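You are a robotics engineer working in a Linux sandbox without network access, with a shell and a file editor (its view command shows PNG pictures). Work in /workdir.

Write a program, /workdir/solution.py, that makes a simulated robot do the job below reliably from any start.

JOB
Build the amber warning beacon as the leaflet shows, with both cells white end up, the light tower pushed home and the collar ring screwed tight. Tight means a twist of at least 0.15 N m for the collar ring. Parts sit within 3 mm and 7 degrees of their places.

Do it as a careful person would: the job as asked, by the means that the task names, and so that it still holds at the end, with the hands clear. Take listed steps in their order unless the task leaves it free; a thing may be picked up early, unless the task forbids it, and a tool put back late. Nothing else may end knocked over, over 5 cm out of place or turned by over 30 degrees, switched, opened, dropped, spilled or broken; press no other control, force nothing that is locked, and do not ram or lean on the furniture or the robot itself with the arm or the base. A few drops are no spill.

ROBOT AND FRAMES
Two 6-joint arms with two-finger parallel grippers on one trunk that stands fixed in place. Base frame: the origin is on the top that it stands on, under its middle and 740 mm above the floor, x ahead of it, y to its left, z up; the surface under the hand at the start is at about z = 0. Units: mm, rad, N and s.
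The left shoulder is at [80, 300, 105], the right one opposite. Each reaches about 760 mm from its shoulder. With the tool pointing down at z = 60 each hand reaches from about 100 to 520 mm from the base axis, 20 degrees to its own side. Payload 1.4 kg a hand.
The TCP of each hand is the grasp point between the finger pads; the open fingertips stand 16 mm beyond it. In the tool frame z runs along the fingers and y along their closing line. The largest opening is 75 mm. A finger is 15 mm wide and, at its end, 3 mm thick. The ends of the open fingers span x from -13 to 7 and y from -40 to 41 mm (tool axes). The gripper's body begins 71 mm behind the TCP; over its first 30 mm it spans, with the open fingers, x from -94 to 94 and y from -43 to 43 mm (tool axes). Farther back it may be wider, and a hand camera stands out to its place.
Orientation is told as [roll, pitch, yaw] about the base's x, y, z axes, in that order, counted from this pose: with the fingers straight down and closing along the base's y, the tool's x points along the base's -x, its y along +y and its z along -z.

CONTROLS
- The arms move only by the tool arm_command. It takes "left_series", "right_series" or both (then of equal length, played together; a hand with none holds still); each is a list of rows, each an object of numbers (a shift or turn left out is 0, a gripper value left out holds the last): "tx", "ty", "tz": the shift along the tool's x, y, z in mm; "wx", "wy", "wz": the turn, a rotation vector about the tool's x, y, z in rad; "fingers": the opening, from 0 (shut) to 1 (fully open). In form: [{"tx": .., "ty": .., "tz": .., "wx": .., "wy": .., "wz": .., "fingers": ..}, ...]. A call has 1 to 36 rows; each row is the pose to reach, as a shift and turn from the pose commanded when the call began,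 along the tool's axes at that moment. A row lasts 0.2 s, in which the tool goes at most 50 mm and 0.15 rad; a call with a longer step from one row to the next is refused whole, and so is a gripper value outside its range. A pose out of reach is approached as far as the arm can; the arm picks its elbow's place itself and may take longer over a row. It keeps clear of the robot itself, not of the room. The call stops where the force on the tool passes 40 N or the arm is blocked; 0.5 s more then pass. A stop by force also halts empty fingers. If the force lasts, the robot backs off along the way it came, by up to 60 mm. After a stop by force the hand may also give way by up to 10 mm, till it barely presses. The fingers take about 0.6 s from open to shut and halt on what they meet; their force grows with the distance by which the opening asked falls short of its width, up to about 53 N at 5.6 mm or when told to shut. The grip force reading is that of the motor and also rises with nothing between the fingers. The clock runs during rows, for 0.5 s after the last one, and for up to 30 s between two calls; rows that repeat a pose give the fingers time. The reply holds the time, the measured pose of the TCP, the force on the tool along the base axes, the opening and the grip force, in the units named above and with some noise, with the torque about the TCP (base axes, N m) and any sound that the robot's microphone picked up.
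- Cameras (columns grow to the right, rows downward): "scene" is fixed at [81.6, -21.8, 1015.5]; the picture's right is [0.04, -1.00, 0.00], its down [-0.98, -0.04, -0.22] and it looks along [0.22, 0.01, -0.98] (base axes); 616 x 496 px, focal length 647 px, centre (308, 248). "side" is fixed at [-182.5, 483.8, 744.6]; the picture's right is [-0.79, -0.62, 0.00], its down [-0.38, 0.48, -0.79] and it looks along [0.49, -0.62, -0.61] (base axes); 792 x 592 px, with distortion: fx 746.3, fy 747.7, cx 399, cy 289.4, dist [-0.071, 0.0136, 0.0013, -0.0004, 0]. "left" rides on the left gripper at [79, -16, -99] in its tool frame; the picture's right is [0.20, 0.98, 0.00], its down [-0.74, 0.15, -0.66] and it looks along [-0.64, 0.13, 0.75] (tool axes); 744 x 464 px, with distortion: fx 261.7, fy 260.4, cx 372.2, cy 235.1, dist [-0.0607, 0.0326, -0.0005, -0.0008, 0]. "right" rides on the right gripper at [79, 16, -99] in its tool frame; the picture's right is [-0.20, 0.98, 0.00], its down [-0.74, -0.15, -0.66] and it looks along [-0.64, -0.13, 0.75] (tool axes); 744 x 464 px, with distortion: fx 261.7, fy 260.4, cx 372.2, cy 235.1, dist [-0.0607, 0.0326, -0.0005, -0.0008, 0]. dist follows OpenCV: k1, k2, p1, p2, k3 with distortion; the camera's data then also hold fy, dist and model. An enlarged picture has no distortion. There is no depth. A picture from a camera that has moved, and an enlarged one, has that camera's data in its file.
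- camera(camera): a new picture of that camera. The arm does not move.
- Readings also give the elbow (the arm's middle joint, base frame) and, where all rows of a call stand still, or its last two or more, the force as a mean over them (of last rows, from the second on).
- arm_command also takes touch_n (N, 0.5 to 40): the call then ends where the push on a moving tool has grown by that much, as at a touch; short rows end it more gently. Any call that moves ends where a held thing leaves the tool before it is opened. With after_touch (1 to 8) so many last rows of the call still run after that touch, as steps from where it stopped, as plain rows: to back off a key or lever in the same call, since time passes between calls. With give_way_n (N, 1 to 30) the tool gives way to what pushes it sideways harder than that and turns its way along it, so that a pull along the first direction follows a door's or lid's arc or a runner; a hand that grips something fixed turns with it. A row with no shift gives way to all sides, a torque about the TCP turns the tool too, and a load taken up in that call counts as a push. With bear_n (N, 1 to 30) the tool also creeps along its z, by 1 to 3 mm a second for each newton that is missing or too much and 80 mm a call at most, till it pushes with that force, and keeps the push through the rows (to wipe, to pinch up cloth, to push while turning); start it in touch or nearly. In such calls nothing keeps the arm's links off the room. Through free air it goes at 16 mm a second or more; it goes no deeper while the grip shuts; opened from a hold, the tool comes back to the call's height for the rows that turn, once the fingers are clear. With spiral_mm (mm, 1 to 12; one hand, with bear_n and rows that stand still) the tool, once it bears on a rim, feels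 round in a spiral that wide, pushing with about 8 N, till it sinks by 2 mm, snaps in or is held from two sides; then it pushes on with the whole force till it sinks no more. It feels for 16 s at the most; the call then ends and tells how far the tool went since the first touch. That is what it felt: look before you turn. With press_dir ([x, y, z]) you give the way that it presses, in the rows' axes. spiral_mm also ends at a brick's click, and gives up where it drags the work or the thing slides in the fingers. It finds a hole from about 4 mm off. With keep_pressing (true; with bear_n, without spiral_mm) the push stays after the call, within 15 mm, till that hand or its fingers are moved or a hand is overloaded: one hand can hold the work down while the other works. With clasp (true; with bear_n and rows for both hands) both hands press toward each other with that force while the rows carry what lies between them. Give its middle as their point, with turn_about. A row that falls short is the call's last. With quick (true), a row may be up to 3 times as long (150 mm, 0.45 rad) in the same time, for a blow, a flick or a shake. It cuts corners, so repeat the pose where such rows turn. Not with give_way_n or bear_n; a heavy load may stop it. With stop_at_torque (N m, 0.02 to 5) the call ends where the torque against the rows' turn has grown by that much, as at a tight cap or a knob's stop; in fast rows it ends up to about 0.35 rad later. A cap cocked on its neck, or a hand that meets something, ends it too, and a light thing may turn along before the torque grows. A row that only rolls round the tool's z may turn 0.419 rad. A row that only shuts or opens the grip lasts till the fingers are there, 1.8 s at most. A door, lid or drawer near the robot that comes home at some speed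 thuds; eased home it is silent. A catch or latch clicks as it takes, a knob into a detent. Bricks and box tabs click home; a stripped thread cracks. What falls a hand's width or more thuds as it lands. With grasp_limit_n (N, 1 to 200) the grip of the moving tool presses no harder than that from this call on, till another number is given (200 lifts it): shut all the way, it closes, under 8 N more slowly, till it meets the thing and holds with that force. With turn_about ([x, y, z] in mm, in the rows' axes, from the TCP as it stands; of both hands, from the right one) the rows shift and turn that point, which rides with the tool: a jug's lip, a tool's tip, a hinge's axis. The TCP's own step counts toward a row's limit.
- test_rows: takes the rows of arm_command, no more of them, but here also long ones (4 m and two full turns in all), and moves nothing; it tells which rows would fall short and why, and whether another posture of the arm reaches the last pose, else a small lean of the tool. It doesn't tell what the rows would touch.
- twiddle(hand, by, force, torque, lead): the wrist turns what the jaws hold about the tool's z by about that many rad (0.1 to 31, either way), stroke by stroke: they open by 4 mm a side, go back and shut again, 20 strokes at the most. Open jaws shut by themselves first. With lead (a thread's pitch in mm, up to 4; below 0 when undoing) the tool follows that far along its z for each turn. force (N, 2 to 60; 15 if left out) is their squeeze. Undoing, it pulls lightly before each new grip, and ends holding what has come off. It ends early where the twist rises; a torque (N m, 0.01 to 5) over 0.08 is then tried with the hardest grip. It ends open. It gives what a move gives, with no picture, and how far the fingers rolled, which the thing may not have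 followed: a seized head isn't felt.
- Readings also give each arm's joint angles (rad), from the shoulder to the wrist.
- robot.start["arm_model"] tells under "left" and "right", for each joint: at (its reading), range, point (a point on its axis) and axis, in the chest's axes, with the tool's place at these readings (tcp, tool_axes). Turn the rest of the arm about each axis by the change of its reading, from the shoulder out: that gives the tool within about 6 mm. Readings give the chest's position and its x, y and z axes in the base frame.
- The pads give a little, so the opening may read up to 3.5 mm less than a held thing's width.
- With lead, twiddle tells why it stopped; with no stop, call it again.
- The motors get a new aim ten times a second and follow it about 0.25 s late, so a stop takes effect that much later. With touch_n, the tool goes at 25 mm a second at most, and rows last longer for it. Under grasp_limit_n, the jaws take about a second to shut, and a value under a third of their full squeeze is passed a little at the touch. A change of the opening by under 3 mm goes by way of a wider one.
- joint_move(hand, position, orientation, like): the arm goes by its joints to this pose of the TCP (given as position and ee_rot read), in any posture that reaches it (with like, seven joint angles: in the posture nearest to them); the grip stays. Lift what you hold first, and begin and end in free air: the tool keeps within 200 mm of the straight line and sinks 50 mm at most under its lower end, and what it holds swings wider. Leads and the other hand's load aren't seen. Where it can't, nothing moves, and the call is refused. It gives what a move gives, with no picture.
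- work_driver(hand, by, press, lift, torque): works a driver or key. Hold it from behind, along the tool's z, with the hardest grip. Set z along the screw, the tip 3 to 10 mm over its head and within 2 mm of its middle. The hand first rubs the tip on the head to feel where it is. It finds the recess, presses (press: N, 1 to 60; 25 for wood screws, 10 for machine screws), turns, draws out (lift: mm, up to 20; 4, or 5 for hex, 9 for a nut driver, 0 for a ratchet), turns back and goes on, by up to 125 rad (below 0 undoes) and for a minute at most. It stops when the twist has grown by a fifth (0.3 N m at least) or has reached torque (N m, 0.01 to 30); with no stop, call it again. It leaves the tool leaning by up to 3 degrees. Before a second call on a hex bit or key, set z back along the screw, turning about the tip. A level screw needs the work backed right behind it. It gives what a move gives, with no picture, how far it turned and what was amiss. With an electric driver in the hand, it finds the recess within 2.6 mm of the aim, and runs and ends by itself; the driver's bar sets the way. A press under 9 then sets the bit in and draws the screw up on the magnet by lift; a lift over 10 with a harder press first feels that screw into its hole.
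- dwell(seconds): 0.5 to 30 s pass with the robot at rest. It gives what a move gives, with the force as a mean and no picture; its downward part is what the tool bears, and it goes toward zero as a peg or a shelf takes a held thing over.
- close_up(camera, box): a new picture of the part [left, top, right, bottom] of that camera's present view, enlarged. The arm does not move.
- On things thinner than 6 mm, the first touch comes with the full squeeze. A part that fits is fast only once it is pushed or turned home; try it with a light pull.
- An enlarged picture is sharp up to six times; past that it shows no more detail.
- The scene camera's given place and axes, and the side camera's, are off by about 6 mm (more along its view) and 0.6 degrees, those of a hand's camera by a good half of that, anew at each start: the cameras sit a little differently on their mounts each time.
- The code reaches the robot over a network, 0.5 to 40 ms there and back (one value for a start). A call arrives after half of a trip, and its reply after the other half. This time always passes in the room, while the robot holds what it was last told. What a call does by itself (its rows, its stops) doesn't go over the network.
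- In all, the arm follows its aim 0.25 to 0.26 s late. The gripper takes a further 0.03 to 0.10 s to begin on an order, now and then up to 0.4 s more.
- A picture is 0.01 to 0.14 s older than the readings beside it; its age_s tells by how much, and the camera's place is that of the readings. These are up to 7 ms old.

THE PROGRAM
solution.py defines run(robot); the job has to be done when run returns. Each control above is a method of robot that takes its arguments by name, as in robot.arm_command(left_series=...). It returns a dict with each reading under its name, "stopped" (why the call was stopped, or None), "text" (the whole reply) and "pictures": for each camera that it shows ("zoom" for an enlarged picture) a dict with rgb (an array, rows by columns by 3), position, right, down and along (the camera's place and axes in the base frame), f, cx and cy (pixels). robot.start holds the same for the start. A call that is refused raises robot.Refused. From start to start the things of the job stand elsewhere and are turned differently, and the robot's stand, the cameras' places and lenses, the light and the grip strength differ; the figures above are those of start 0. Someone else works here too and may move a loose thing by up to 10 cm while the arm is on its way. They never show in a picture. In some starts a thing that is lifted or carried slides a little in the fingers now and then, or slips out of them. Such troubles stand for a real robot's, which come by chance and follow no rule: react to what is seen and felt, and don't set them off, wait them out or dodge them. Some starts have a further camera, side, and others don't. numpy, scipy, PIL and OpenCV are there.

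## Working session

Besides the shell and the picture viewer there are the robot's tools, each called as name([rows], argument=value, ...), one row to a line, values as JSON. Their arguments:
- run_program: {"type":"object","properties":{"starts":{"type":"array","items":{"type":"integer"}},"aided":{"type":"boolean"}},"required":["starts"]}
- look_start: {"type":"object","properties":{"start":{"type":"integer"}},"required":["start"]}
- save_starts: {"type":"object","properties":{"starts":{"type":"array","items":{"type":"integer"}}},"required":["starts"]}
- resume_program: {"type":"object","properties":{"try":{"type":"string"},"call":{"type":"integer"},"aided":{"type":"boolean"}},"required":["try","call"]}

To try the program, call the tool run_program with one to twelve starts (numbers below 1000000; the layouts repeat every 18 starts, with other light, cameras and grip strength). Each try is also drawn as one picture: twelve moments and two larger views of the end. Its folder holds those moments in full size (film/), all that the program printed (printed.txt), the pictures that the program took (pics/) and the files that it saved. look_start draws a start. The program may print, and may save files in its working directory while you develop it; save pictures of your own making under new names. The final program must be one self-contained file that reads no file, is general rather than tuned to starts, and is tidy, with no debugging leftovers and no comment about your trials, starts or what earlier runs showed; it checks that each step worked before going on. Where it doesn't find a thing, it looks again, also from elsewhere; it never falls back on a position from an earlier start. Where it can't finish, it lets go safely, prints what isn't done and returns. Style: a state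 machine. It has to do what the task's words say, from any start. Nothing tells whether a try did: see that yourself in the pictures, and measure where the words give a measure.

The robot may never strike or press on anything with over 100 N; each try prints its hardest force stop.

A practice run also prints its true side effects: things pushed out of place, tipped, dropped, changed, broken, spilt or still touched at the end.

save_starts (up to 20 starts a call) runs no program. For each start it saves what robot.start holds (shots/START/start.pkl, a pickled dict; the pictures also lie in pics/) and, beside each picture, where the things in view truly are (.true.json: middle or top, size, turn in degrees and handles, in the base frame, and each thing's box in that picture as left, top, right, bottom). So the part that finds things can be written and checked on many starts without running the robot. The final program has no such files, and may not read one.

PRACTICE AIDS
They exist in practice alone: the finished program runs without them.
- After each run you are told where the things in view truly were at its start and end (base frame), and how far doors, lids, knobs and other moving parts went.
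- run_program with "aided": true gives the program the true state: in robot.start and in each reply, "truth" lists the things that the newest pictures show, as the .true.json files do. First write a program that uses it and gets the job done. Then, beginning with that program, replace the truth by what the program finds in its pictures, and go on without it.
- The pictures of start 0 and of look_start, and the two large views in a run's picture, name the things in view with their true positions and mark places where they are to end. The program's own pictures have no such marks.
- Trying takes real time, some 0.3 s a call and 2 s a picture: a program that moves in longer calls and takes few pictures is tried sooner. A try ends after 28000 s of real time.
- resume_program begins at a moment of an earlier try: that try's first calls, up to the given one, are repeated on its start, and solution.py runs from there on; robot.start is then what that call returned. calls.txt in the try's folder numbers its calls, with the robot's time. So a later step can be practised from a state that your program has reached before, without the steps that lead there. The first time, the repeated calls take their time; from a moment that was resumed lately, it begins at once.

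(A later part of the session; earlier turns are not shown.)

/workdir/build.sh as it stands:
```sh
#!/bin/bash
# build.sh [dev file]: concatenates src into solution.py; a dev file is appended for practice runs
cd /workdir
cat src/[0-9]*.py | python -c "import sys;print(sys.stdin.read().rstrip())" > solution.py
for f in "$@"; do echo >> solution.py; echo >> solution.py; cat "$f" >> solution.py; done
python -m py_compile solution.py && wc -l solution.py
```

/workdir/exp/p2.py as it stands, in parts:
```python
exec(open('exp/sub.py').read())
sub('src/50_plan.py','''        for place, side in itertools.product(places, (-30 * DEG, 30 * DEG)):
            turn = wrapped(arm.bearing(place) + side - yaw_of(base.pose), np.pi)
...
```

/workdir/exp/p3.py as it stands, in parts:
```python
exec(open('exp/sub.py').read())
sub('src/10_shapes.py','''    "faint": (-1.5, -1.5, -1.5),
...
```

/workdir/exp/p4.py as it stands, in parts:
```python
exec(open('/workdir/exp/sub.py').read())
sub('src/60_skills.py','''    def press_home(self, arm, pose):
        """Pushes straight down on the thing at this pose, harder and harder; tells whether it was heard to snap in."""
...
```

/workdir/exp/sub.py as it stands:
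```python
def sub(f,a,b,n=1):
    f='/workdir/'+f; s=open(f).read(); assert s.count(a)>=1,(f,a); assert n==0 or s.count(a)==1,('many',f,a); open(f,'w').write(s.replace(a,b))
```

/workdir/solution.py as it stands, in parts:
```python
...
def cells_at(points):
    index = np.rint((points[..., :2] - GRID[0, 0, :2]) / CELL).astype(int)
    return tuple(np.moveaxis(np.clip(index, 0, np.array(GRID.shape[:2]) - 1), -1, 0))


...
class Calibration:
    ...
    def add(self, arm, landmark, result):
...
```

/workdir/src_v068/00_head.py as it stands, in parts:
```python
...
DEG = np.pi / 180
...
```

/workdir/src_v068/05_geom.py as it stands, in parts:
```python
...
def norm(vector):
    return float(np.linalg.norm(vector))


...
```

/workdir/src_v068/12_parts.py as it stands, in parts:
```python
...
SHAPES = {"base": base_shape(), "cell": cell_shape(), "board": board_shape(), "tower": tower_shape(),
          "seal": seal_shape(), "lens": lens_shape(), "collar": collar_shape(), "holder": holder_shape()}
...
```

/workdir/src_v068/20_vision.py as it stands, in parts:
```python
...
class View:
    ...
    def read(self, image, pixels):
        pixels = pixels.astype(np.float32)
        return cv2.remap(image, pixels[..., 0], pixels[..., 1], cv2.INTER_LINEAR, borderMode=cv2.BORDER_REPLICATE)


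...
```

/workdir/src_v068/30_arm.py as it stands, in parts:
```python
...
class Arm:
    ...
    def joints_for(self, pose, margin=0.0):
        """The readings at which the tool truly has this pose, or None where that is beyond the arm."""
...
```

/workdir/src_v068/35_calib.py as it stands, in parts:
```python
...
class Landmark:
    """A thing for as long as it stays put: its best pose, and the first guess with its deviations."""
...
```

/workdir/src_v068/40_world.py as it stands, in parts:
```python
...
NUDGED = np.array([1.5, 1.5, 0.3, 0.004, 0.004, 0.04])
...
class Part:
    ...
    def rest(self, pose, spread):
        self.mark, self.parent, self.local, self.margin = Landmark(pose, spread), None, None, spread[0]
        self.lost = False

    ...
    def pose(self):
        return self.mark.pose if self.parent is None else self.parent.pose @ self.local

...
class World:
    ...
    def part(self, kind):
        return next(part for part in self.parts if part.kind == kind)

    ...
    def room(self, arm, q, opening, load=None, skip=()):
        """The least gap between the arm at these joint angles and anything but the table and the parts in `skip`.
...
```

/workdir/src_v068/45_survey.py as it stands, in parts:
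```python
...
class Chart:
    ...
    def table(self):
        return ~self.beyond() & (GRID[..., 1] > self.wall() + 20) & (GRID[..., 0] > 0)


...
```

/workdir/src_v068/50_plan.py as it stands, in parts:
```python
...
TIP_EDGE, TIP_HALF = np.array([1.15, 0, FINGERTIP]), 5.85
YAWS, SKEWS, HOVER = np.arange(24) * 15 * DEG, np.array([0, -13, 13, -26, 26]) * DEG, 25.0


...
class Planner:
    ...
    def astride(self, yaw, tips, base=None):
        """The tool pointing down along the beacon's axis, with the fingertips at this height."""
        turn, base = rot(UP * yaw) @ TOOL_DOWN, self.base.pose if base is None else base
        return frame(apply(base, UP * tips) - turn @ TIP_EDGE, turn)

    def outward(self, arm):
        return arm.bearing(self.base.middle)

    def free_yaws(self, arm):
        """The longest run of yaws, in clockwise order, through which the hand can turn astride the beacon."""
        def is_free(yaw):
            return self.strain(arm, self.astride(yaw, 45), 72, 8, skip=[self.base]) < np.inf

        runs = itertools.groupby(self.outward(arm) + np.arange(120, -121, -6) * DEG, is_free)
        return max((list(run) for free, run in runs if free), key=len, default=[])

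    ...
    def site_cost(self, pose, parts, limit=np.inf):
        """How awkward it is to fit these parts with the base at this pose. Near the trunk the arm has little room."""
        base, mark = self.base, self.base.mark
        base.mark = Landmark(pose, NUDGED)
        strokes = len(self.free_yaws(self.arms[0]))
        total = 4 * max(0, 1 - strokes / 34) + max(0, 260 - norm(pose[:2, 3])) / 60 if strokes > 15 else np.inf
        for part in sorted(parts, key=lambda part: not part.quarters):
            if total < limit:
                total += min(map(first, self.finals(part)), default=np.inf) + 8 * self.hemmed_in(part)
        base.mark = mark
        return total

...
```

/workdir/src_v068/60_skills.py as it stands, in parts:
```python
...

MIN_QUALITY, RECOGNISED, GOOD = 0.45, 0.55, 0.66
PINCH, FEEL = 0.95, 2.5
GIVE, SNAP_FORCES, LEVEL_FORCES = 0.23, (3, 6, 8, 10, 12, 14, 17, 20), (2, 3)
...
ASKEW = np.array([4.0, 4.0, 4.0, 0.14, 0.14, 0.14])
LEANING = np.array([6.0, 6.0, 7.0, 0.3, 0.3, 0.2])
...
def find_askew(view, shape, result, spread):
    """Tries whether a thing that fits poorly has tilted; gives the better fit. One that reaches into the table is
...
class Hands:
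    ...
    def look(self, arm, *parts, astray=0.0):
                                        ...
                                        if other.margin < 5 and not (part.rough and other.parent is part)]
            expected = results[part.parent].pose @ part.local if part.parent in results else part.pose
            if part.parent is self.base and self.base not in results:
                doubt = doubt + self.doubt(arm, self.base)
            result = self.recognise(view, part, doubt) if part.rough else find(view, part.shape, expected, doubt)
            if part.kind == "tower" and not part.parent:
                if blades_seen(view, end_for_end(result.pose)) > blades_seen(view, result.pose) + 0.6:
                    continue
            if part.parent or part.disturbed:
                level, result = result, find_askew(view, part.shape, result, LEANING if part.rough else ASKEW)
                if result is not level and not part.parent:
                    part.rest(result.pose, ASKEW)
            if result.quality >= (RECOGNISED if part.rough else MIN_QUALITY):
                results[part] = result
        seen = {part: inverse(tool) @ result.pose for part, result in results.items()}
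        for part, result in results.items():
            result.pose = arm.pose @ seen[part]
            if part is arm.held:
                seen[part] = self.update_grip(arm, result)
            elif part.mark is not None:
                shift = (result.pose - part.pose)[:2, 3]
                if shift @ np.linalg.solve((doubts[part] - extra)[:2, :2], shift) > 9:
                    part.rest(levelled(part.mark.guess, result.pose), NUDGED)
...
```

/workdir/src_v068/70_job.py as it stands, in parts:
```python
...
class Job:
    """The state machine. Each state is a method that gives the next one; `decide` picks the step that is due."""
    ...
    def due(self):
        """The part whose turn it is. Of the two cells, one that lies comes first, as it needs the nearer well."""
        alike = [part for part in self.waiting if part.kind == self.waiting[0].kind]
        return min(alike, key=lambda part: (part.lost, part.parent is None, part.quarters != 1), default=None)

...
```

```bash
cd /workdir && cat exp/sub.py && python - <<'E'
exec(open('exp/sub.py').read())
sub('src/50_plan.py','''        """How awkward it is to fit these parts with the base at this pose. Near the trunk the arm has little room."""
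        base, mark = self.base, self.base.mark
        base.mark = Landmark(pose, NUDGED)
        strokes = len(self.free_yaws(self.arms[0]))
        total = 4 * max(0, 1 - strokes / 34) + max(0, 260 - norm(pose[:2, 3])) / 60 if strokes > 15 else np.inf
''','''        """How awkward it is to fit these parts with the base at this pose. Near the trunk the arm has little room,
        and far out it cannot lift the hand over the beacon."""
        base, mark, arm = self.base, self.base.mark, self.arms[0]
        base.mark = Landmark(pose, NUDGED)
        strokes = len(self.free_yaws(arm))
        total = 4 * max(0, 1 - strokes / 34) + max(0, 260 - norm(pose[:2, 3])) / 60 if strokes > 15 else np.inf
        total += 4 * (arm.joints_for(self.astride(self.outward(arm), OVER_BEACON)) is None)
''')
sub('src/50_plan.py','''YAWS, SKEWS, HOVER = np.arange(24) * 15 * DEG, np.array([0, -13, 13, -26, 26]) * DEG, 25.0
''','''YAWS, SKEWS = np.arange(24) * 15 * DEG, np.array([0, -13, 13, -26, 26]) * DEG
HOVER, OVER_BEACON = 25.0, 125.0
''')
sub('src/60_skills.py','''            if part.parent or part.disturbed:
                level, result = result, find_askew(view, part.shape, result, LEANING if part.rough else ASKEW)
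                if result is not level and not part.parent:
                    part.rest(result.pose, ASKEW)
            if result.quality >= (RECOGNISED if part.rough else MIN_QUALITY):
                results[part] = result
''','''            level = result
            if part.parent or part.disturbed:
                result = find_askew(view, part.shape, level, LEANING if part.rough else ASKEW)
            if result.quality < (RECOGNISED if part.rough else MIN_QUALITY) or part.rough and result.count < MIN_COUNT:
                continue
            if result is not level and not part.parent:
                part.rest(result.pose, ASKEW)
            results[part] = result
''')
sub('src/60_skills.py','''MIN_QUALITY, RECOGNISED, GOOD = 0.45, 0.55, 0.66
''','''MIN_QUALITY, RECOGNISED, GOOD, MIN_COUNT = 0.45, 0.55, 0.66, 34
''')
E
grep -n "def rough" -B1 -A4 src/40_world.py; cat exp/r1.py; (timeout 500 python exp/dry.py "[0,6,7]" "[0,1]" > exp/dry_b.txt 2>&1 &) ; awk -F'[][ ]' '$2>=78 && $2<=112' runs/068_start224/log.txt | grep -v "   arm " | cut -c1-200
```

```text
def sub(f,a,b,n=1):
    f='/workdir/'+f; s=open(f).read(); assert s.count(a)>=1,(f,a); assert n==0 or s.count(a)==1,('many',f,a); open(f,'w').write(s.replace(a,b))
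32-    @property
33:    def rough(self):
34-        """Whether it has not been seen from close by since it was found."""
35-        return self.margin >= ROUGH[0]
36-
37-    @property
RESUME='/workdir/runs/065_start216/state_167.pkl'
_undump=undump
def undump(p,l):
    J=_undump(p,l); J.setbacks.clear(); J.visits.clear(); J.sited=False
    for part in J.world.parts: part.shape=SHAPES[part.kind]
    return J
_check=Job.check
def check(self):
    r=_check(self)
    if self.due.kind=='board': return None
    return r
Job.check=check
[78 143s] look base q 0.77 n 271 moved [-0.29 -0.81 -0.02] [ 0.  -0.  -0.3] sd [1.1 2.3 2.5] -> [ 328.9 -200.9   56.4] yaw 83.6 tilt 0.7
[78 143s] PUT_DOWN right 
[80 147s] look base q 0.78 n 276 moved [-0.16  0.08  0.17] [0.  0.1 0. ] sd [2.4 1.  2.5] -> [ 324.7 -179.4   25.7] yaw -5.0 tilt 0.4
[86 153s] look base q 0.77 n 299 moved [ 0.22 -0.06  0.27] [0.  0.1 0.2] sd [4.8 4.8 1.5] -> [ 325.2 -180.1    0.3] yaw -5.4 tilt 0.1
[86 153s] STATE 86 fetch
[86 153s] == FETCH cell
[86 153s] DIRECT cell
[86 153s] direct => (np.float64(0.58), ('right', 0, 'skew 0', 3, False)) cpu 2.1
[86 153s] PICK right cell 
[88 159s] look cell q 0.00 n 0 moved [-1.74  4.78 -0.04] [ 0. -0.  0.] sd [1.9 1.8 1.7] -> [429.8 -43.8  -0. ] yaw 0.7 tilt 0.0
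[89 159s] look cell q 0.00 n 0 moved [ -5.98 -12.82  -0.05] [ 0. -0.  0.] sd [5.4 5.3 2. ] -> [425.6 -61.4  -0. ] yaw 0.7 tilt 0.0
[89 159s] !! SETBACK fetch the cell is not where it was expected | must_see:1978 < surround:2018 < pick:2032 < g:2681
[89 159s] == RECOVER cell
[89 159s] == MEASURE cell
[89 159s] INSPECT cell
[91 164s] look cell q 0.05 n 6 moved [28.89 10.71  0.06] [ 0.  0. -0.] sd [12.6 12.5  1.6] -> [460.4 -37.9   0.1] yaw 0.7 tilt 0.0
[91 164s] look cell q 0.48 n 40 moved [34.8  16.95  0.2 ] [ -0.   -0.  122.3] sd [12.6 12.5  1.6] -> [466.2 -18.3   7.7] yaw 123.0 tilt 90.0
[91 164s] look cell q 0.11 n 9 moved [19.74 23.05 -0.  ] [ 0.  0. -0.] sd [12.6 12.5  1.6] -> [451.3 -25.5  26.6] yaw 122.8 tilt 180.0
[91 164s] look cell q 0.60 n 51 moved [-2.46 -1.68  1.4 ] [17.9 -2.9  1.5] sd [6. 6. 7.] -> [463.7 -20.    9.1] yaw 136.5 tilt 77.8
[93 169s] look cell q 0.08 n 9 moved [46.19 -8.22  0.43] [-0.  0. -0.] sd [12.8 12.8  1.7] -> [477.7 -56.8   0.4] yaw 123.0 tilt 0.0
[93 169s] look cell q 0.54 n 13 moved [-20.56  10.65   0.1 ] [   0.     0.  -121.2] sd [12.8 12.8  1.7] -> [399.8 -45.2   7.6] yaw 1.8 tilt 90.0
[93 169s] look cell q 0.14 n 12 moved [12.42 35.12 -0.06] [0.1 0.  0. ] sd [12.8 12.8  1.7] -> [444.  -13.5  26.5] yaw -109.8 tilt 179.9
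[93 169s] look cell q 0.43 n 13 moved [10.76 -4.38 -7.86] [-0.2  0.  -3.3] sd [6. 6. 7.] -> [410.6 -49.6  -0.3] yaw -1.5 tilt 89.9
[93 169s] look cell q 0.41 n 12 moved [ 0.15  1.67 -0.79] [-0.5  0.  -0.6] sd [4. 4. 4.] -> [401.8 -45.5   6.9] yaw -2.1 tilt 89.3
[95 175s] look cell q 0.14 n 11 moved [-38.28 -10.14  -0.04] [ 0.  -0.1  0. ] sd [13.7 13.6  2. ] -> [393.3 -58.7  -0. ] yaw 1.8 tilt 0.1
[95 175s] look cell q 0.22 n 18 moved [29.81 23.47  0.05] [ 0.1  0.  69.4] sd [13.7 13.6  2. ] -> [461.  -11.8   7.5] yaw 71.2 tilt 90.1
[95 175s] look cell q 0.06 n 5 moved [32.05 28.04  0.09] [-0.1  0.1 -0. ] sd [13.7 13.6  2. ] -> [463.6 -20.5  26.7] yaw -68.9 tilt 179.9
[95 175s] look cell q 0.49 n 42 moved [ 7.93 -2.82 -0.37] [13.9 29.1  0.8] sd [6. 6. 7.] -> [468.9 -14.6   7.2] yaw 77.8 tilt 122.0
[95 175s] look cell q 0.48 n 40 moved [ 1.53  0.19 -1.51] [-11.9   8.8   1.8] sd [4. 4. 4.] -> [465.  -12.3  18.2] yaw 52.6 tilt 126.1
[95 175s] !! SETBACK measure the cell is not where it was expected | inspect:2000 < g:2681 < measure:2415 < g:2733
[95 175s] == RECOVER cell
[95 175s] STATE 95 fetch
[95 175s] == FETCH cell
[95 175s] DIRECT cell
[95 175s] direct => (np.float64(0.3), ('right', 0, 'skew 0', 3, False)) cpu 1.6
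[95 175s] PICK right cell 
[97 186s] look cell q 0.84 n 99 moved [-0.31 -0.85  1.11] [ 0.   0.4 -0. ] sd [1.6 1.7 1.6] -> [ 164.8 -154.7    1.1] yaw 0.5 tilt 0.5
[100 188s] look cell q 0.71 n 83 moved [-0.79 -0.15  0.37] [ 0.   0.5 -0. ] sd [1.5 1.5 1.6] -> [ 164.6 -154.6    0.4] yaw 2.9 tilt 0.5
[105 192s] look cell q 0.65 n 75 moved [-0.78 -0.17  0.5 ] [-0.2  0.4  0. ] sd [1.5 1.5 1.5] -> [ 164.4 -154.7    0.6] yaw 1.9 tilt 0.5
[109 195s] look cell q 0.74 n 60 moved [-0.63 -0.19  0.55] [ 0.2  0.1 -0. ] sd [1.7 1.9 2.5] -> [ 163.8 -155.3   22.8] yaw 1.8 tilt 0.7
[109 195s] STATE 109 fit
[109 195s] == FIT cell
[109 195s] INSERT right cell 3
[110 199s] ALIGN right cell 26 1.5
[111 199s] look base q 0.78 n 259 moved [ 0.82 -1.21 -0.27] [-0.  -0.1 -0.3] sd [1.8 1.8 1.5] -> [ 325.9 -181.2   -0.3] yaw -5.7 tilt 0.1
[111 199s] look cell q 0.75 n 60 moved [-0.26  0.52 -0.11] [-0.4  0.1  0. ] sd [1.  2.4 2.5] -> [ 315.9 -178.    68.2] yaw 24.2 tilt 0.5
[111 199s]   off cell away 1.30 side 1.30 h 30.10 [ 0.3 -0.6 -0.1]
```

```bash
cd /workdir && cat > exp/r1.py <<'E'
RESUME='/workdir/runs/068_start232/state_205.pkl'
_undump=undump
def undump(p,l):
    J=_undump(p,l)
    for part in J.world.parts: part.shape=SHAPES[part.kind]
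    return J
_check=Job.check
def check(self):
    r=_check(self)
    if self.due.kind=='seal': return None
    return r
Job.check=check
E
./build.sh exp/dev.py exp/r1.py
```

```text
2771 solution.py
```

resume_program(try="068_start232", call=205, aided=true)

```text
start 232: the program ran to its end; ended at 566 s after 89 calls; force stops 0; side effects: none; picture: runs/069_start232/film.png
truly, at the start (base frame, mm): beacon base middle [252.0, -111.0, 37.0], turned -102.0 degrees; blue cell middle [335.0, 82.0, 8.0], turned -8.0 degrees; blue cell middle [340.0, -141.0, 14.0], turned -78.0 degrees; round flasher board middle [250.0, -210.0, 6.0], turned 80.0 degrees; seal ring middle [223.0, 40.0, 27.0], turned 78.0 degrees; amber lens middle [446.0, -78.0, 31.0], turned 156.0 degrees; light tower middle [220.0, -295.0, 7.0], turned -95.0 degrees; collar ring middle [440.0, -202.0, 10.0], turned -113.0 degrees; flasher board middle [416.0, 264.0, 21.0], turned -90.0 degrees; flasher board middle [372.0, 264.0, 21.0], turned -90.0 degrees; red lens middle [388.0, 360.0, 22.0], turned -94.0 degrees; parts holder middle [393.0, 240.0, 10.0], turned -90.0 degrees; flasher board middle [416.0, 216.0, 21.0], turned -90.0 degrees; flasher board middle [372.0, 216.0, 21.0], turned -90.0 degrees; speaker middle [273.0, 240.0, 9.0], turned 90.0 degrees; light bar base middle [273.0, 405.0, 16.0], turned -90.0 degrees
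truly, at the end (base frame, mm): beacon base middle [252.0, -111.0, 37.0], turned -102.0 degrees; blue cell middle [250.0, -120.0, 52.0], turned -61.0 degrees; round flasher board middle [252.0, -111.0, 72.0], turned 79.0 degrees; seal ring middle [223.0, 40.0, 27.0], turned 78.0 degrees; amber lens middle [446.0, -78.0, 31.0], turned 156.0 degrees; light tower middle [252.0, -111.0, 86.0], turned 79.0 degrees; collar ring middle [440.0, -202.0, 10.0], turned -113.0 degrees; light bar base middle [273.0, 405.0, 16.0], turned -90.0 degrees; parts holder middle [260.0, 32.0, 15.0], turned -102.0 degrees; speaker middle [273.0, 240.0, 9.0], turned 90.0 degrees; red lens middle [388.0, 360.0, 22.0], turned -94.0 degrees; flasher board middle [372.0, 264.0, 21.0], turned -90.0 degrees; flasher board middle [372.0, 216.0, 21.0], turned -90.0 degrees; flasher board middle [416.0, 264.0, 21.0], turned -90.0 degrees; parts holder middle [393.0, 240.0, 10.0], turned -90.0 degrees; flasher board middle [416.0, 216.0, 21.0], turned -90.0 degrees
fit: the right arm did not get there: stopped in row 28 (right hand): the held thing left the tool; the commanded pose is now the measured one
measure: the tower is not where it was expected
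```

```bash
cd /workdir; grep -v "   arm " runs/069_start232/log.txt | grep -v "look " | cut -c1-170 | head -50; cat exp/dry_b.txt; awk -F'[][ ]' '$2>=50 && $2<=75' runs/068_start221/log.txt | grep -v "   arm " | cut -c1-170 | head -30
```

```text
[205 0s] STATE 205 fit
[205 0s] == FIT tower
[205 0s] INSERT right tower 3
[206 330s] !! SETBACK fit the right arm did not get there: stopped in row 28 (right hand): the held thing left the tool; the commanded pose is now the measured one | swee
[206 330s] == RECOVER tower
[208 332s] == MEASURE tower
[208 332s] INSPECT tower
[215 359s] !! SETBACK measure the tower is not where it was expected | inspect:2005 < g:2686 < measure:2420 < g:2738
[215 359s] == RECOVER tower
[215 359s] STATE 215 search
[215 359s] == SEARCH tower
[219 359s] scan scene cpu 17 found [] lost ['tower']
[227 386s] scan scene cpu 20 found [] lost ['tower']
[234 410s] scan scene cpu 20 found [] lost ['tower']
[242 434s] scan side cpu 26 found [] lost ['tower']
[249 434s] scan right cpu 50 found [] lost ['tower']
[257 493s] scan side cpu 16 found [('tower', 362, -364, 0.54)] lost []
[258 493s] == MEASURE tower
[258 493s] INSPECT tower
[260 513s] STATE 260 fetch
[260 513s] == FETCH tower
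[260 513s] DIRECT tower
[260 513s] direct => (np.float64(3.3), ('right', [0, -24], 'skew 0', 3, False)) cpu 0.6
[260 513s] PICK right tower 
[273 528s] STATE 273 fit
[273 528s] == FIT tower
[273 528s] INSERT right tower 3
[275 540s] ALIGN right tower 22 1.5
[276 540s]   off tower away 1.23 side 1.29 h 26.46 [ 0.7 -0.2 -0.5]
[278 542s]   off tower away 1.12 side 0.56 h 23.13 [ 0.1  0.2 -0.1]
[279 544s] ENTER right tower 12.5 8.1
[279 544s] ALIGN right tower 12.5 0.45 
[280 544s]   off tower away 0.30 side 1.21 h 12.75 [ 0.2 -0.1 -0.3]
[282 546s]   off tower away 0.42 side 0.23 h 11.00 [-0.2 -0.  -0. ]
[283 549s] PRESS_HOME right 
[289 556s] press_home => True cpu 0.0
[292 560s] STATE 292 check
[292 560s] == CHECK tower
[292 560s] INSPECT base tower
[294 566s] END cpu 183
0 0 cpu 47 base 340,-180,-6 base>340,-180 tower(1,12)>385,-240 tower(0,-30) |
6 0 cpu 37 base 310,-255,-19 base>310,-255 tower(0,-24) |
7 0 cpu 39 base 310,-195,-7 base>310,-195 tower(0,-18) |
0 1 cpu 40 base 220,-120,18 base>220,-120 tower(1,0)>355,-225 tower(0,-35) |
6 1 cpu 33 base 310,-255,-19 base>310,-255 tower(0,-24) |
7 1 cpu 31 base 310,-195,-7 base>310,-195 tower(0,-6)>370,-360 tower(0,-35) |
[50 129s] look base q 0.81 n 295 moved [-0.01 -0.42 -0.36] [ 0. -0. -0.] sd [1.6 1.5 1.5] -> [ 358.6 -305.1   -0.4] yaw 121.3 tilt 0.1
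[54 134s] look base q 0.75 n 259 moved [ 0.15  0.19 -0.29] [ 0.   0.1 -0.1] sd [1.8 1.9 2.5] -> [ 357.1 -304.1   55.3] yaw 121.6 tilt 1.2
[54 134s] PUT_DOWN right 
[55 138s] !! SETBACK site the right arm did not get there: stopped in row 14 (right hand): the held thing left the tool; the commanded pose is now the measured one | swee
[55 138s] == RECOVER cell
[58 141s] == MEASURE cell
[58 141s] INSPECT base
[60 144s] look base q 0.74 n 291 moved [ 15.5  -11.87  -0.27] [ -0.   -0.1 -32.5] sd [12.7 12.6  1.5] -> [ 372.2 -289.2   -0.3] yaw 1.4 tilt 0.1
[60 144s] STATE 60 site
[60 144s] == SITE cell
[60 144s] SITE 
[60 144s] site => ('right', [3.67, 0.0], 'skew 0', 0.0, '[ 370. -225.    0.] yaw 163.6 tilt 0.0') cpu 32.9
[60 144s] PICK right base 
[62 175s] look base q 0.69 n 266 moved [1.14 0.61 0.05] [-0.  -0.1 -0.2] sd [1.7 1.7 1.5] -> [ 371.8 -287.6    0. ] yaw -179.6 tilt 0.1
[65 179s] look base q 0.81 n 298 moved [ 0.14 -1.19 -0.54] [0.  0.  0.4] sd [1.6 1.5 1.5] -> [ 371.3 -289.1   -0.5] yaw -178.9 tilt 0.0
[68 181s] look base q 0.81 n 297 moved [-0.41 -0.2  -0.37] [-0.   0.   0.1] sd [1.5 1.5 1.5] -> [ 370.7 -288.5   -0.4] yaw -179.2 tilt 0.1
[72 186s] look base q 0.76 n 265 moved [-0.1  -0.02  0.1 ] [-0.  -0.  -0.1] sd [2.2 1.4 2.5] -> [ 370.1 -288.6   54.7] yaw -179.2 tilt 0.9
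[72 186s] PUT_DOWN right 
[74 189s] look base q 0.81 n 282 moved [-0.07 -0.04  0.12] [-0.   0.   0.5] sd [2.4 0.8 2.5] -> [ 371.1 -225.6   25.4] yaw 164.2 tilt 0.1
```

```bash
cd /workdir && cat src/00_head.py src/40_world.py src/45_survey.py
```

```text
"""Builds the amber warning beacon: cells, flasher board, light tower, seal ring, lens and collar ring.

Parts are found in the fixed cameras and then measured in enlarged hand-camera pictures by fitting their
outlines. The same pictures calibrate each arm, whose readings are some degrees off. A state machine takes the
leaflet's steps in order, looks at the result of each one, and repeats what did not work.
Units: mm, rad, N. Poses are 4 x 4 matrices in the base frame.
"""
import collections
import functools
import itertools

import cv2
import numpy as np
from scipy import ndimage

UP = np.array([0.0, 0.0, 1.0])
DEG = np.pi / 180


class Setback(Exception):
    """A step did not work out; the state machine looks again and decides what to repeat."""


class Missing(Setback):
    def __init__(self, part):
        super().__init__(f"the {part.kind} is not where it was expected")
        self.part = part


# ---------------------------------------------------------------- the table and what stands on it

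LEAFLET = "cell", "cell", "board", "tower", "seal", "lens", "collar"
ROUGH = np.array([12.0, 12.0, 0.3, 0.004, 0.004, 1.5])
NUDGED = np.array([1.5, 1.5, 0.3, 0.004, 0.004, 0.04])
TRAVEL_HEIGHTS, AMPLE_ROOM, SCANT_ROOM = (50, 85, 110, 135, 170), 20.0, 9.0


class Obstacle:
    """Something to keep away from; `margin` allows for how roughly its place is known."""

    def __init__(self, solids, pose=np.eye(4), margin=0.0):
        self.shape, self.pose, self.margin, self.parent = Shape([], solids), pose, margin, None


class Part:
    """A thing of the job. It rests somewhere (`mark`), or it rides at `local` on a hand or on the base."""

    def __init__(self, kind):
        self.kind, self.shape = kind, SHAPES[kind]
        self.seat, self.fitted, self.disturbed = None, False, False
        self.rest(frame(-1000 * UP), ROUGH)
        self.lost = True

    def rest(self, pose, spread):
        self.mark, self.parent, self.local, self.margin = Landmark(pose, spread), None, None, spread[0]
        self.lost = False

    def ride(self, parent, pose):
        self.mark, self.parent, self.local, self.margin = None, parent, inverse(parent.pose) @ pose, 0.0

    @property
    def rough(self):
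        """Whether it has not been seen from close by since it was found."""
        return self.margin >= ROUGH[0]

    @property
    def middle(self):
        return middle_of(self.shape, self.pose)

    @property
    def pose(self):
        return self.mark.pose if self.parent is None else self.parent.pose @ self.local

    @property
    def points(self):
        return apply(self.pose, self.shape.cloud)

    @property
    def postures(self):
        return POSTURES[self.kind] + FALLEN.get(self.kind, []) * self.disturbed

    @property
    def quarters(self):
        return quarters_of(self.pose)

    @property
    def level(self):
        """Its pose if it did not lean."""
        lean = tilt_of(self.pose) - self.quarters * np.pi / 2
        return nudged(self.pose, np.r_[0, 0, 0, lean * unit(np.cross(self.pose[:3, 2], UP))])

    @property
    def on_boss(self):
        """Whether it is the seal ring as it comes, round the boss of its holder."""
        return self.kind == "seal" and self.parent is None and self.pose[2, 3] > HOLDER_TOP + 4


class World:
    """Knows what is where, and finds clear ways for the arms."""

    def __init__(self, arms):
        self.arms, self.obstacles, self.shunned = arms, [], []
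        self.parts = [Part(kind) for kind in ("base", *LEAFLET, "holder")]
        self.base, self.holder = self.parts[0], self.parts[-1]
        arms[0].idle = arms[0].lookout(0, 170)
        self.parked = {arm: arm.outline(arm.idle) for arm in arms}
        self.fixtures = [Obstacle([Tube(52, 0, 45), Tube(42, 0, 110), Tube(25, 0, 600)])]
        self.fixtures += [Obstacle([PEDESTAL, FOOT_PLATE], frame(arm.foot * [1, 1, 0])) for arm in arms]

    def part(self, kind):
        return next(part for part in self.parts if part.kind == kind)

    def figure(self, part):
        """The shape by which a part is recognised, with all that has been fitted to it."""
        riders = [other for other in self.parts if other.parent is part and other.fitted]
        edges = [Moved(edge, rider.local) for rider in riders for edge in rider.shape.edges]
        solids = [Moved(solid, rider.local) for rider in riders for solid in rider.shape.solids]
        return Shape(part.shape.edges + edges, part.shape.solids + solids, part.shape.period * (1 + (len(riders) == 1)))

    def around(self, part, place):
        """The other parts that are close to the vertical through a place."""
        return [other for other in self.parts
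                if other is not part and np.linalg.norm((other.points - place)[:, :2], axis=1).min() < 85]

    def top(self, part):
        """The height of a part with all that rides on it."""
        return max(other.points[:, 2].max() for other in self.parts if carried_by(other, [part]))

    def hand(self, arm, q, opening, load=None):
        """The hand at these joint angles as spheres, with what it carries: a (shape, pose in the tool frame)."""
        rows = hand_spheres(round(opening), arm.side)
        if load:
            cloud = apply(load[1], load[0].cloud)
            rows = np.vstack([rows, np.c_[cloud, np.zeros(len(cloud))]])
        return np.c_[apply(arm.pose_at(q), rows[:, :3]), rows[:, 3]]

    def room(self, arm, q, opening, load=None, skip=()):
        """The least gap between the arm at these joint angles and anything but the table and the parts in `skip`.
        One arm works at a time; the other waits in its idle posture."""
        hand, links = self.hand(arm, q, opening, load), arm.link_spheres(q)
        body = np.vstack([hand, links])
        gaps = [arm.own_gap(q, opening) - 12, arm.own_gap(q + arm.errors[:6], opening) - 6, arm.foot_gap(q, opening),
                lowest(links) - 15]
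        skip = [*skip, arm]
        for thing in self.fixtures + self.obstacles + self.parts:
            if not carried_by(thing, skip):
                spheres = hand if thing in self.fixtures[1:] else body
                gaps.append(gap_to(spheres, thing.shape, thing.pose) - thing.margin)
        for other in self.arms:
            if other is not arm:
                gaps.append(sphere_gap(body[body[:, 3] > 0], self.parked[other]) - 25)
        return min(gaps)

    def raised(self, arm, q, opening, load, height):
        """The posture with the hand lifted until all of it is `height` above the table."""
        low, high = np.minimum(arm.limits[:, 0] + 0.06, q), np.maximum(arm.limits[:, 1] - 0.06, q)
        for _ in range(30):
            if lowest(self.hand(arm, q, opening, load)) >= height:
                break
            higher = arm.solve(shifted(arm.chain(q)[0], 9 * UP))
            q = np.clip(q - [0, 0.025, 0, 0, 0, 0] if higher is None else higher, low, high)
        return q

    def ways(self, arm, goal, opening, load):
        """Lists of postures that lead to `goal`, each with the room that it should leave: over the top of the parts
        at first, then by ever wider detours."""
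        start, chance = arm.joints, np.random.default_rng(0)
        if norm(arm.pose_at(goal)[:3, 3] - arm.pose[:3, 3]) < 60:
            yield [goal], AMPLE_ROOM
        heights = TRAVEL_HEIGHTS if load else TRAVEL_HEIGHTS[1:] + TRAVEL_HEIGHTS[:1]
        ends = [[self.raised(arm, q, opening, load, height) for q in (start, goal)] for height in heights]
        for room, (height, (a, b)) in itertools.product((AMPLE_ROOM, SCANT_ROOM), zip(heights, ends)):
            count = int(np.abs(b - a).max() / 0.35) + 2
            yield [self.raised(arm, q, opening, load, height) for q in np.linspace(a, b, count)] + [goal], room
        ends.append([start, goal])
        for spread in np.linspace(0.1, 1.0, 400):
            a, b, height = chance.choice(ends)[0], chance.choice(ends)[1], chance.choice(TRAVEL_HEIGHTS[:2])
            detour = chance.normal(0, spread * np.array([0.3, 0.4, 0.5, 0.6, 0.5, 0.5]))
            vias = [np.clip(a + share * (b - a) + detour, *(arm.limits + [0.1, -0.1]).T)
                    for share in np.sort(chance.random(chance.integers(1, 3)))]
            if all(arm.solve(arm.chain(q)[0]) is not None and abs(q[4]) < 1.2 for q in vias):
                yield [a] + [self.raised(arm, q, opening, load, height) for q in vias] + [b, goal], SCANT_ROOM

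    def route(self, arm, goal, opening):
        """Postures that lead to `goal` with room to spare."""
        start, load = arm.joints, arm.held and (arm.held.shape, arm.held.local)
        opening = max(opening, arm.opening)
        needed = [self.room(arm, q, opening, load) - 2 for q in (start, goal)]
        floor = min(AMPLE_ROOM, *(lowest(self.hand(arm, q, opening, load)) - 2 for q in (start, goal)))

        def clear(q, room):
            gap = min(room, *(least + 2 * room * np.abs(q - end).max() for least, end in zip(needed, (start, goal))))
            return lowest(self.hand(arm, q, opening, load)) > floor and self.room(arm, q, opening, load) > gap

        for waypoints, room in self.ways(arm, goal, opening, load):
            legs = zip([start] + waypoints, waypoints)
            steps = np.vstack([np.linspace(a, b, int(np.abs(b - a).max() / 0.04) + 2)[1:] for a, b in legs])
            if all(clear(q, room) for offset in (4, 0, 2, 6, 1, 3, 5, 7) for q in steps[offset::8]):
                return waypoints
        raise Setback(f"no clear way for the {arm.side} arm")

    def travel(self, arm, goal, fingers=None):
        """Takes an arm to a pose, or to joint angles. A goal that it does not get to is shunned for a while."""
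        q = goal if goal.ndim == 1 else arm.joints_for(goal)
        if q is None:
            raise Setback(f"a pose is out of the {arm.side} arm's reach")
        for other in self.arms:
            if other is not arm and np.abs(other.joints - other.idle).max() > 0.1:
                self.travel(other, other.idle)
        try:
            waypoints = self.route(arm, q, fingers or 0)
            kept = [b for a, b in zip([arm.joints] + waypoints, waypoints) if np.abs(b - a).max() > 1e-6]
            arm.sweep(kept or [q], fingers)
        except Setback:
            self.shunned += [(arm, q)] * 3
            raise

    def park(self):
        """Lets each arm wait as far to its own side as there is room for."""
        for arm, side in zip(self.arms[::-1], (1, -1)):
            postures = [arm.lookout(side * swing, 170) for swing in (30, 22, 15, 8)]
            idle = next((q for q in postures if self.room(arm, q, FULL_OPENING) > 15), arm.idle)
            if arm.side == "left":
                self.travel(arm, idle)
            arm.idle, self.parked[arm] = idle, arm.outline(idle)


def middle_of(shape, pose):
    """The point on the table under the middle of a thing."""
    return apply(pose, UP * (shape.cloud[:, 2].min() + shape.cloud[:, 2].max()) / 2) * [1, 1, 0]


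def carried_by(thing, others):
    """Whether a thing is one of the others, or rides on one of them."""
    return thing in others or (getattr(thing, "parent", None) is not None and carried_by(thing.parent, others))


def gap_to(spheres, shape, pose):
    return float((shape.distance(apply(inverse(pose), spheres[:, :3])) - spheres[:, 3]).min())


def sphere_gap(some, others):
    return float((np.linalg.norm(some[:, None, :3] - others[:, :3], axis=-1) - some[:, None, 3] - others[:, 3]).min())


def lowest(spheres):
    return float((spheres[:, 2] - spheres[:, 3]).min())


# ---------------------------------------------------------------- finding things on the table

TILE_SCALE, TILE_BORDER, PATCH = 1.8, 45.0, 48.0
SURE, LIKELY = 0.33, 0.14
LOOKOUTS = ((50, 260), (0, 170), (95, 190), (-35, 190))
# Large things are sought first, so that less of the table is left to search for the small ones.
SEARCH_ORDER = {"seal": 25, "base": 30, "collar": 29, "lens": 25, "board": 18, "cell": 9, "tower": 11}
POLE = np.array([(-0.12 * z, 0, z, 50 if z < 120 else 30) for z in range(0, 500, 25)])
WORK_AREA = (GRID[..., 0] > 0) & (GRID[..., 0] < 580) & (GRID[..., 1] < 400)


def surfaces(view):
    """Marks the pixels that show the green mat, and those that show something pale. The brightest things in a
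    fixed camera's view are white, which tells its colour cast."""
    logs = np.log(cv2.GaussianBlur(view.rgb, (0, 0), 0.7) + 4)
    darkest = logs.min(-1)
    logs -= np.median(logs[darkest >= np.percentile(darkest, 96)], 0)
    green, blue, light = logs @ [-0.75, 1, -0.25], logs @ [0, -1, 1], logs.mean(-1)
    likely = (green >= np.percentile(green, 88)) & (light >= np.percentile(light, 15))
    green, light = green / np.median(green[likely]), light - np.median(light[likely])
    mat = (green > 0.5) & (light > -0.8) & (blue < 0.15)
    return mat, ~mat & (light > -0.5) & (green > -0.3) & (np.ptp(logs, axis=-1) < 0.25)


def shadow_of(view, spheres):
    """Marks the pixels that these spheres cover."""
    image = np.zeros(view.size[::-1], np.uint8)
    for centre, radius in zip(spheres[:, :3], spheres[:, 3]):
        if apply(inverse(view.pose), centre)[2] > 2 * radius:
            cv2.circle(image, view.project(centre).astype(int).tolist(), int(radius * view.scale(centre)) + 1, 1, -1)
    return image > 0


def on_grid(view, mask):
    """A mask of pixels as it falls on the table's grid."""
    pixels = view.project(GRID)
    return (view.read(mask.astype(np.float32), pixels) > 0.5) & view.holds(pixels, 1)


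def block(*sides):
    return np.ones([int(side / CELL) | 1 for side in sides], bool)


def covered_by(view, part, spare):
    """Marks the cells that a part covers in a view, with `spare` mm around them."""
    image = np.zeros(view.size[::-1], np.uint8)
    points = np.vstack([part.points, part.points * [1, 1, 0]])
    cv2.fillConvexPoly(image, cv2.convexHull(view.project(points).astype(np.int32)), 1)
    return ndimage.binary_dilation(on_grid(view, image), block(2 * spare, 2 * spare))


def patches(marked):
    """The middles of the squares of the work area in which cells are marked."""
    marked = ndimage.binary_fill_holes(ndimage.binary_opening(marked, np.ones((2, 2)))) & WORK_AREA
    squares = np.unique(np.floor(GRID[marked] / PATCH), axis=0)
    return (squares + [0.5, 0.5, 0]) * PATCH


def tiles(view, places):
    """Boxes in a view whose enlarged pictures show all of these places, each with the places that it serves."""
    pixels, scales = view.project(places + 15 * UP), np.array([view.scale(place) for place in places])
    waiting = view.holds(pixels) & (scales > TILE_SCALE / 6)
    while waiting.any():
        scale = np.median(scales[waiting])
        size, border = view.size * np.clip(scale / TILE_SCALE, 1 / 5.9, 1), TILE_BORDER * scale
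        corners = np.array(list(itertools.product(*pixels[waiting].T))) - border
        offsets = pixels - corners[:, None]
        served = ((offsets > border - 1) & (offsets < np.maximum(size - border, border + 1))).all(-1) & waiting
        served = served[served.sum(1).argmax()]
        corner = np.clip((pixels[served].min(0) + pixels[served].max(0) - size) / 2, 0, view.size - size)
        yield [*corner, *(corner + size)], places[served]
        waiting &= ~served


def posed(shape, posture, place, yaw):
    """The pose of a thing that rests in a posture with its middle over a place."""
    return upright(place, yaw) @ shifted(posture, -middle_of(shape, posture))


def detect(view, shape, posture, places, radius, step=30 * DEG):
    """The best fits of a thing in one posture within `radius` of these places, as (merit, pose)."""
    period = 2 * np.pi if quarters_of(posture) == 1 else shape.period
    yaws, spread, found = np.arange(0, max(period, step / 2), step), ROUGH * [0.3, 0.3, 3, 1, 1, 0.2], []
    for place in places:
        tries = [peak for yaw in yaws for peak in search(view, shape, posed(shape, posture, place, yaw), radius, 2.0)]
        found += sorted(tries, key=first, reverse=True)[:3]
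    for score, pose in sorted(found, key=first, reverse=True)[:10]:
        if score > 0.25:
            result = fit(view, shape, fit(view, shape, pose, spread, 2.5).pose, spread, 1.2)
            yield result.quality * search(view, shape, result.pose, 0, 1.1)[0][0], levelled(pose, result.pose)


def levelled(resting, seen):
    """A resting pose, shifted and turned on the level to where a thing was seen."""
    return nudged(resting, twist_to(resting, seen) * [1, 1, 0, 0, 0, 1])


class Chart:
    """What the fixed cameras have shown of each cell of the table: bare mat, something pale, or anything else."""

    def __init__(self, arms):
        self.arms = arms
        self.bare, self.pale, self.seen, self.explained = np.zeros((4, *GRID.shape[:2]), bool)

    def enter(self, view):
        """Enters a camera's whole view; gives the cells that the robot does not hide in it, and the bare ones."""
        feet = [[*arm.foot[:2], z, 50] for arm in self.arms for z in (30, 70, 110)]
        robot = np.vstack([POLE, feet, *(arm.outline(arm.joints) + [0, 0, 0, 16] for arm in self.arms)])
        clear = on_grid(view, ~shadow_of(view, robot))
        for arm in self.arms:
            clear &= FOOT_PLATE.distance(GRID - arm.foot * [1, 1, 0]) > 16
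        bare, pale = (on_grid(view, mask) & clear for mask in surfaces(view))
        self.bare, self.pale, self.seen = self.bare | bare, self.pale | pale, self.seen | clear
        return clear, bare

    def beyond(self):
        """Marks the cells behind the line along which the mat ends in pale paper or wall."""
        x, y = GRID[:, 0, 0], GRID[0, :, 1]
        bare = ndimage.binary_opening(self.bare, block(8, 8))

        def share(mask, start, length):
            return np.mean([np.roll(mask, -k, 0) for k in range(int(start / CELL), int((start + length) / CELL))], 0)

        ends = (share(bare, -12, 12) > 0.6) & (share(bare, 0, 90) == 0) & (share(self.pale, 0, 20) > 0.3)
        ends &= ((x > 300) & (x < x[-1] - 90))[:, None]
        known = ends.any(0) | bare[x > x[-1] - 110].any(0)
        known &= ndimage.uniform_filter1d(known.astype(float), 15) > 0.4
        if not known.any():
            return GRID[..., 0] > np.max(x[bare.any(1)], initial=400)
        limits = np.where(ends.any(0), x[ends.argmax(0)], x[-1] - 90)[known]
        limits = ndimage.median_filter(limits, 41, mode="nearest")
        sides = np.clip(np.searchsorted(y[known], y) + [[-1], [0]], 0, len(limits) - 1)
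        return GRID[..., 0] >= ndimage.minimum_filter1d(limits[sides].min(0), 7)

    def wall(self):
        """How far to the right the mat is seen to reach."""
        bare = ndimage.binary_opening(self.bare & (GRID[..., 0] < 480), block(20, 20))
        return np.percentile(GRID[0, bare.argmax(1)[bare.any(1)], 1], 25) if bare.any() else -440.0

    def clutter(self):
        """Marks the cells that are covered by something other than the things of the job."""
        return ndimage.binary_opening(self.seen & ~self.bare & ~self.explained & self.table(), block(12, 12))

    def table(self):
        return ~self.beyond() & (GRID[..., 1] > self.wall() + 20) & (GRID[..., 0] > 0)


class Survey:
    """Finds things anywhere on the table, and charts what else is there."""

    def __init__(self, link, world):
        self.link, self.world, self.chart = link, world, Chart(world.arms)
        self.cameras = [camera for camera in ("scene", "side") if camera in link.reply["pictures"]]
        self.refuted, self.finds, self.views = [], [], []

    def locate(self):
        """Looks for the lost things with the arm in one posture after another, until all are found. The first
        round uses the camera overhead, the second one the others."""
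        arm, self.finds, self.views = self.world.arms[0], [], []
        open_cells = WORK_AREA.copy()
        for number, lookout in enumerate([None, *LOOKOUTS, *LOOKOUTS]):
            if lookout and not self.go(arm, arm.lookout(*lookout)):
                continue
            late = number > len(LOOKOUTS)
            for camera in self.cameras:
                wide = View(self.link.camera(camera))
                clear, bare = self.chart.enter(wide)
                self.views.append(wide)
                if camera == "scene":
                    open_cells &= ~bare
                if (camera == "scene") != late:
                    self.scan(camera, wide, clear & ~bare, thorough=late)
            if late:
                self.scan(arm.side, View(self.link.camera(arm.side), arm.camera), open_cells, thorough=True)
            self.fence()
            if number and not self.lost():
                return
        self.assign(LIKELY)
        self.fence()

    def lost(self):
        return [part for part in self.world.parts if part.lost and part is not self.world.holder]

    def known(self):
        return [part for part in self.world.parts if not part.lost and not carried_by(part, self.lost())]

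    def go(self, arm, q):
        load = arm.held and (arm.held.shape, arm.held.local)
        if self.world.room(arm, q, arm.opening, load) < 10:
            return False
        self.world.travel(arm, q)
        return True

    def scan(self, camera, wide, marked, thorough):
        """Searches the marked cells in enlarged pictures of one camera."""
        marked = marked & self.chart.table()

        def unexplained():
            known = [part for part in self.known() if not thorough and part is not self.world.holder]
            return patches(marked & ~np.any([covered_by(wide, part, 6) for part in known] or [False], 0))

        if not self.lost():
            return
        zooms = [(View(self.link.close_up(camera, box), wide.pose), places)
                 for box, places in tiles(wide, unexplained())]
        for kind in SEARCH_ORDER:
            sought = [part for part in self.lost() if part.kind == kind]
            for posture in max((part.postures for part in sought), key=len, default=[]):
                if any(part.lost for part in sought):
                    left, shape = unexplained().tolist(), self.world.figure(sought[0])
                    for view, places in zooms:
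                        places = [place for place in places if place.tolist() in left]
                        found = detect(view, shape, posture, places, 0.72 * PATCH)
                        self.finds += [(merit, kind, pose) for merit, pose in found]
                    self.assign(SURE)

    def assign(self, least):
        """Takes the best finds on the table for the lost things, unless something else is known to be there."""
        table = self.chart.table()
        for merit, kind, pose in sorted(self.finds, key=first, reverse=True):
            part, place = next((part for part in self.lost() if part.kind == kind), None), middle_of(SHAPES[kind], pose)
            taken = [(other.middle, max(SEARCH_ORDER[kind], SEARCH_ORDER[other.kind]) + 14 * (other.kind == kind))
                     for other in self.world.parts if other.mark and not other.lost and other is not self.world.holder]
            taken += [(spot, 20) for refuted_kind, spot in self.refuted if refuted_kind == kind]
            if part and merit >= least and table[cells_at(place)] and all(norm(place - spot) > gap for spot, gap in taken):
                part.rest(pose, ROUGH)

    def find_holder(self, seal):
        """Finds the holder under the seal ring, with the camera of the hand that is over it."""
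        arm, holder = min(self.world.arms, key=lambda arm: norm(arm.pose[:3, 3] - seal.middle)), self.world.holder
        view = View(self.link.camera(arm.side), arm.camera, [arm.fingers, (seal.shape, seal.pose)])
        merit, pose = max(detect(view, holder.shape, frame(), [seal.middle], 6, 3 * DEG), key=first, default=(0, None))
        if merit > SURE:
            holder.rest(pose, ROUGH * [1, 1, 1, 1, 1, 0.04])
            self.fence()

    def fence(self):
        """Tells the world what to keep away from: the leaflets, the wall, and other things on the table."""
        for view, part in itertools.product(self.views, self.known()):
            self.chart.explained |= covered_by(view, part, 14)
        self.world.obstacles = [Obstacle([Relief(self.chart.beyond(), 270, 22 * DEG)], margin=8),
                                Obstacle([Box((-900, -2000, 0), (1500, self.chart.wall(), 1500))], margin=15),
                                Obstacle([Relief(self.chart.clutter(), 75 if self.lost() else 50)], margin=4)]
```

```bash
cd /workdir && python - <<'E'
exec(open('exp/sub.py').read())
sub('src/45_survey.py','''            if part and merit >= least and table[cells_at(place)] and all(norm(place - spot) > gap for spot, gap in taken):
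''','''            free = table[cells_at(place)] and all(norm(place - spot) > gap for spot, gap in taken)
            if part and merit >= least and free:
''')
E
grep -n "def cells_at" -A5 src/*.py; ./build.sh; awk 'length>120{print FILENAME": "FNR": "length}' solution.py; python -m pyflakes solution.py 2>&1 | head; cat > exp/unused.py <<'E'
import ast,re,collections
s=open('/workdir/solution.py').read(); t=ast.parse(s)
names=set()
for n in ast.walk(t):
    if isinstance(n,(ast.FunctionDef,ast.ClassDef)): names.add(n.name)
for n in t.body:
    if isinstance(n,ast.Assign):
        for x in ast.walk(n.targets[0]):
            if isinstance(x,ast.Name): names.add(x.id)
c=collections.Counter(re.findall(r'\w+',s))
print('unused',[n for n in names if c[n]<2 and not n.startswith('__')])
for f in ast.walk(t):
    if isinstance(f,ast.FunctionDef):
        st={n.id for n in ast.walk(f) if isinstance(n,ast.Name) and isinstance(n.ctx,ast.Store)}|{a.arg for a in f.args.args}
        ld={n.id for n in ast.walk(f) if isinstance(n,ast.Name) and isinstance(n.ctx,ast.Load)}
        u=st-ld-{'_','self'}
        if u: print(f.name,u)
at=collections.Counter(n.attr for n in ast.walk(t) if isinstance(n,ast.Attribute) and isinstance(n.ctx,ast.Load))
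print('attrs never read',{n.attr for n in ast.walk(t) if isinstance(n,ast.Attribute) and isinstance(n.ctx,ast.Store)}-set(at))
E
python exp/unused.py; grep -n "open(\|import \|truth\|print(" solution.py
```

```text
src/10_shapes.py:137:def cells_at(points):
src/10_shapes.py-138-    index = np.rint((points[..., :2] - GRID[0, 0, :2]) / CELL).astype(int)
src/10_shapes.py-139-    return tuple(np.moveaxis(np.clip(index, 0, np.array(GRID.shape[:2]) - 1), -1, 0))
src/10_shapes.py-140-
src/10_shapes.py-141-
src/10_shapes.py-142-class Moved:
2629 solution.py
solution.py: 565: 121
python3.13: No module named pyflakes
unused []
attrs never read set()
8:import collections
9:import functools
10:import itertools
12:import cv2
13:import numpy as np
14:from scipy import ndimage
2363:                print(f"{state.__name__}: {setback}")
2616:                print(setback)
2618:        print("Not done: " + ", ".join(undone) if undone else "The beacon is built.")
```

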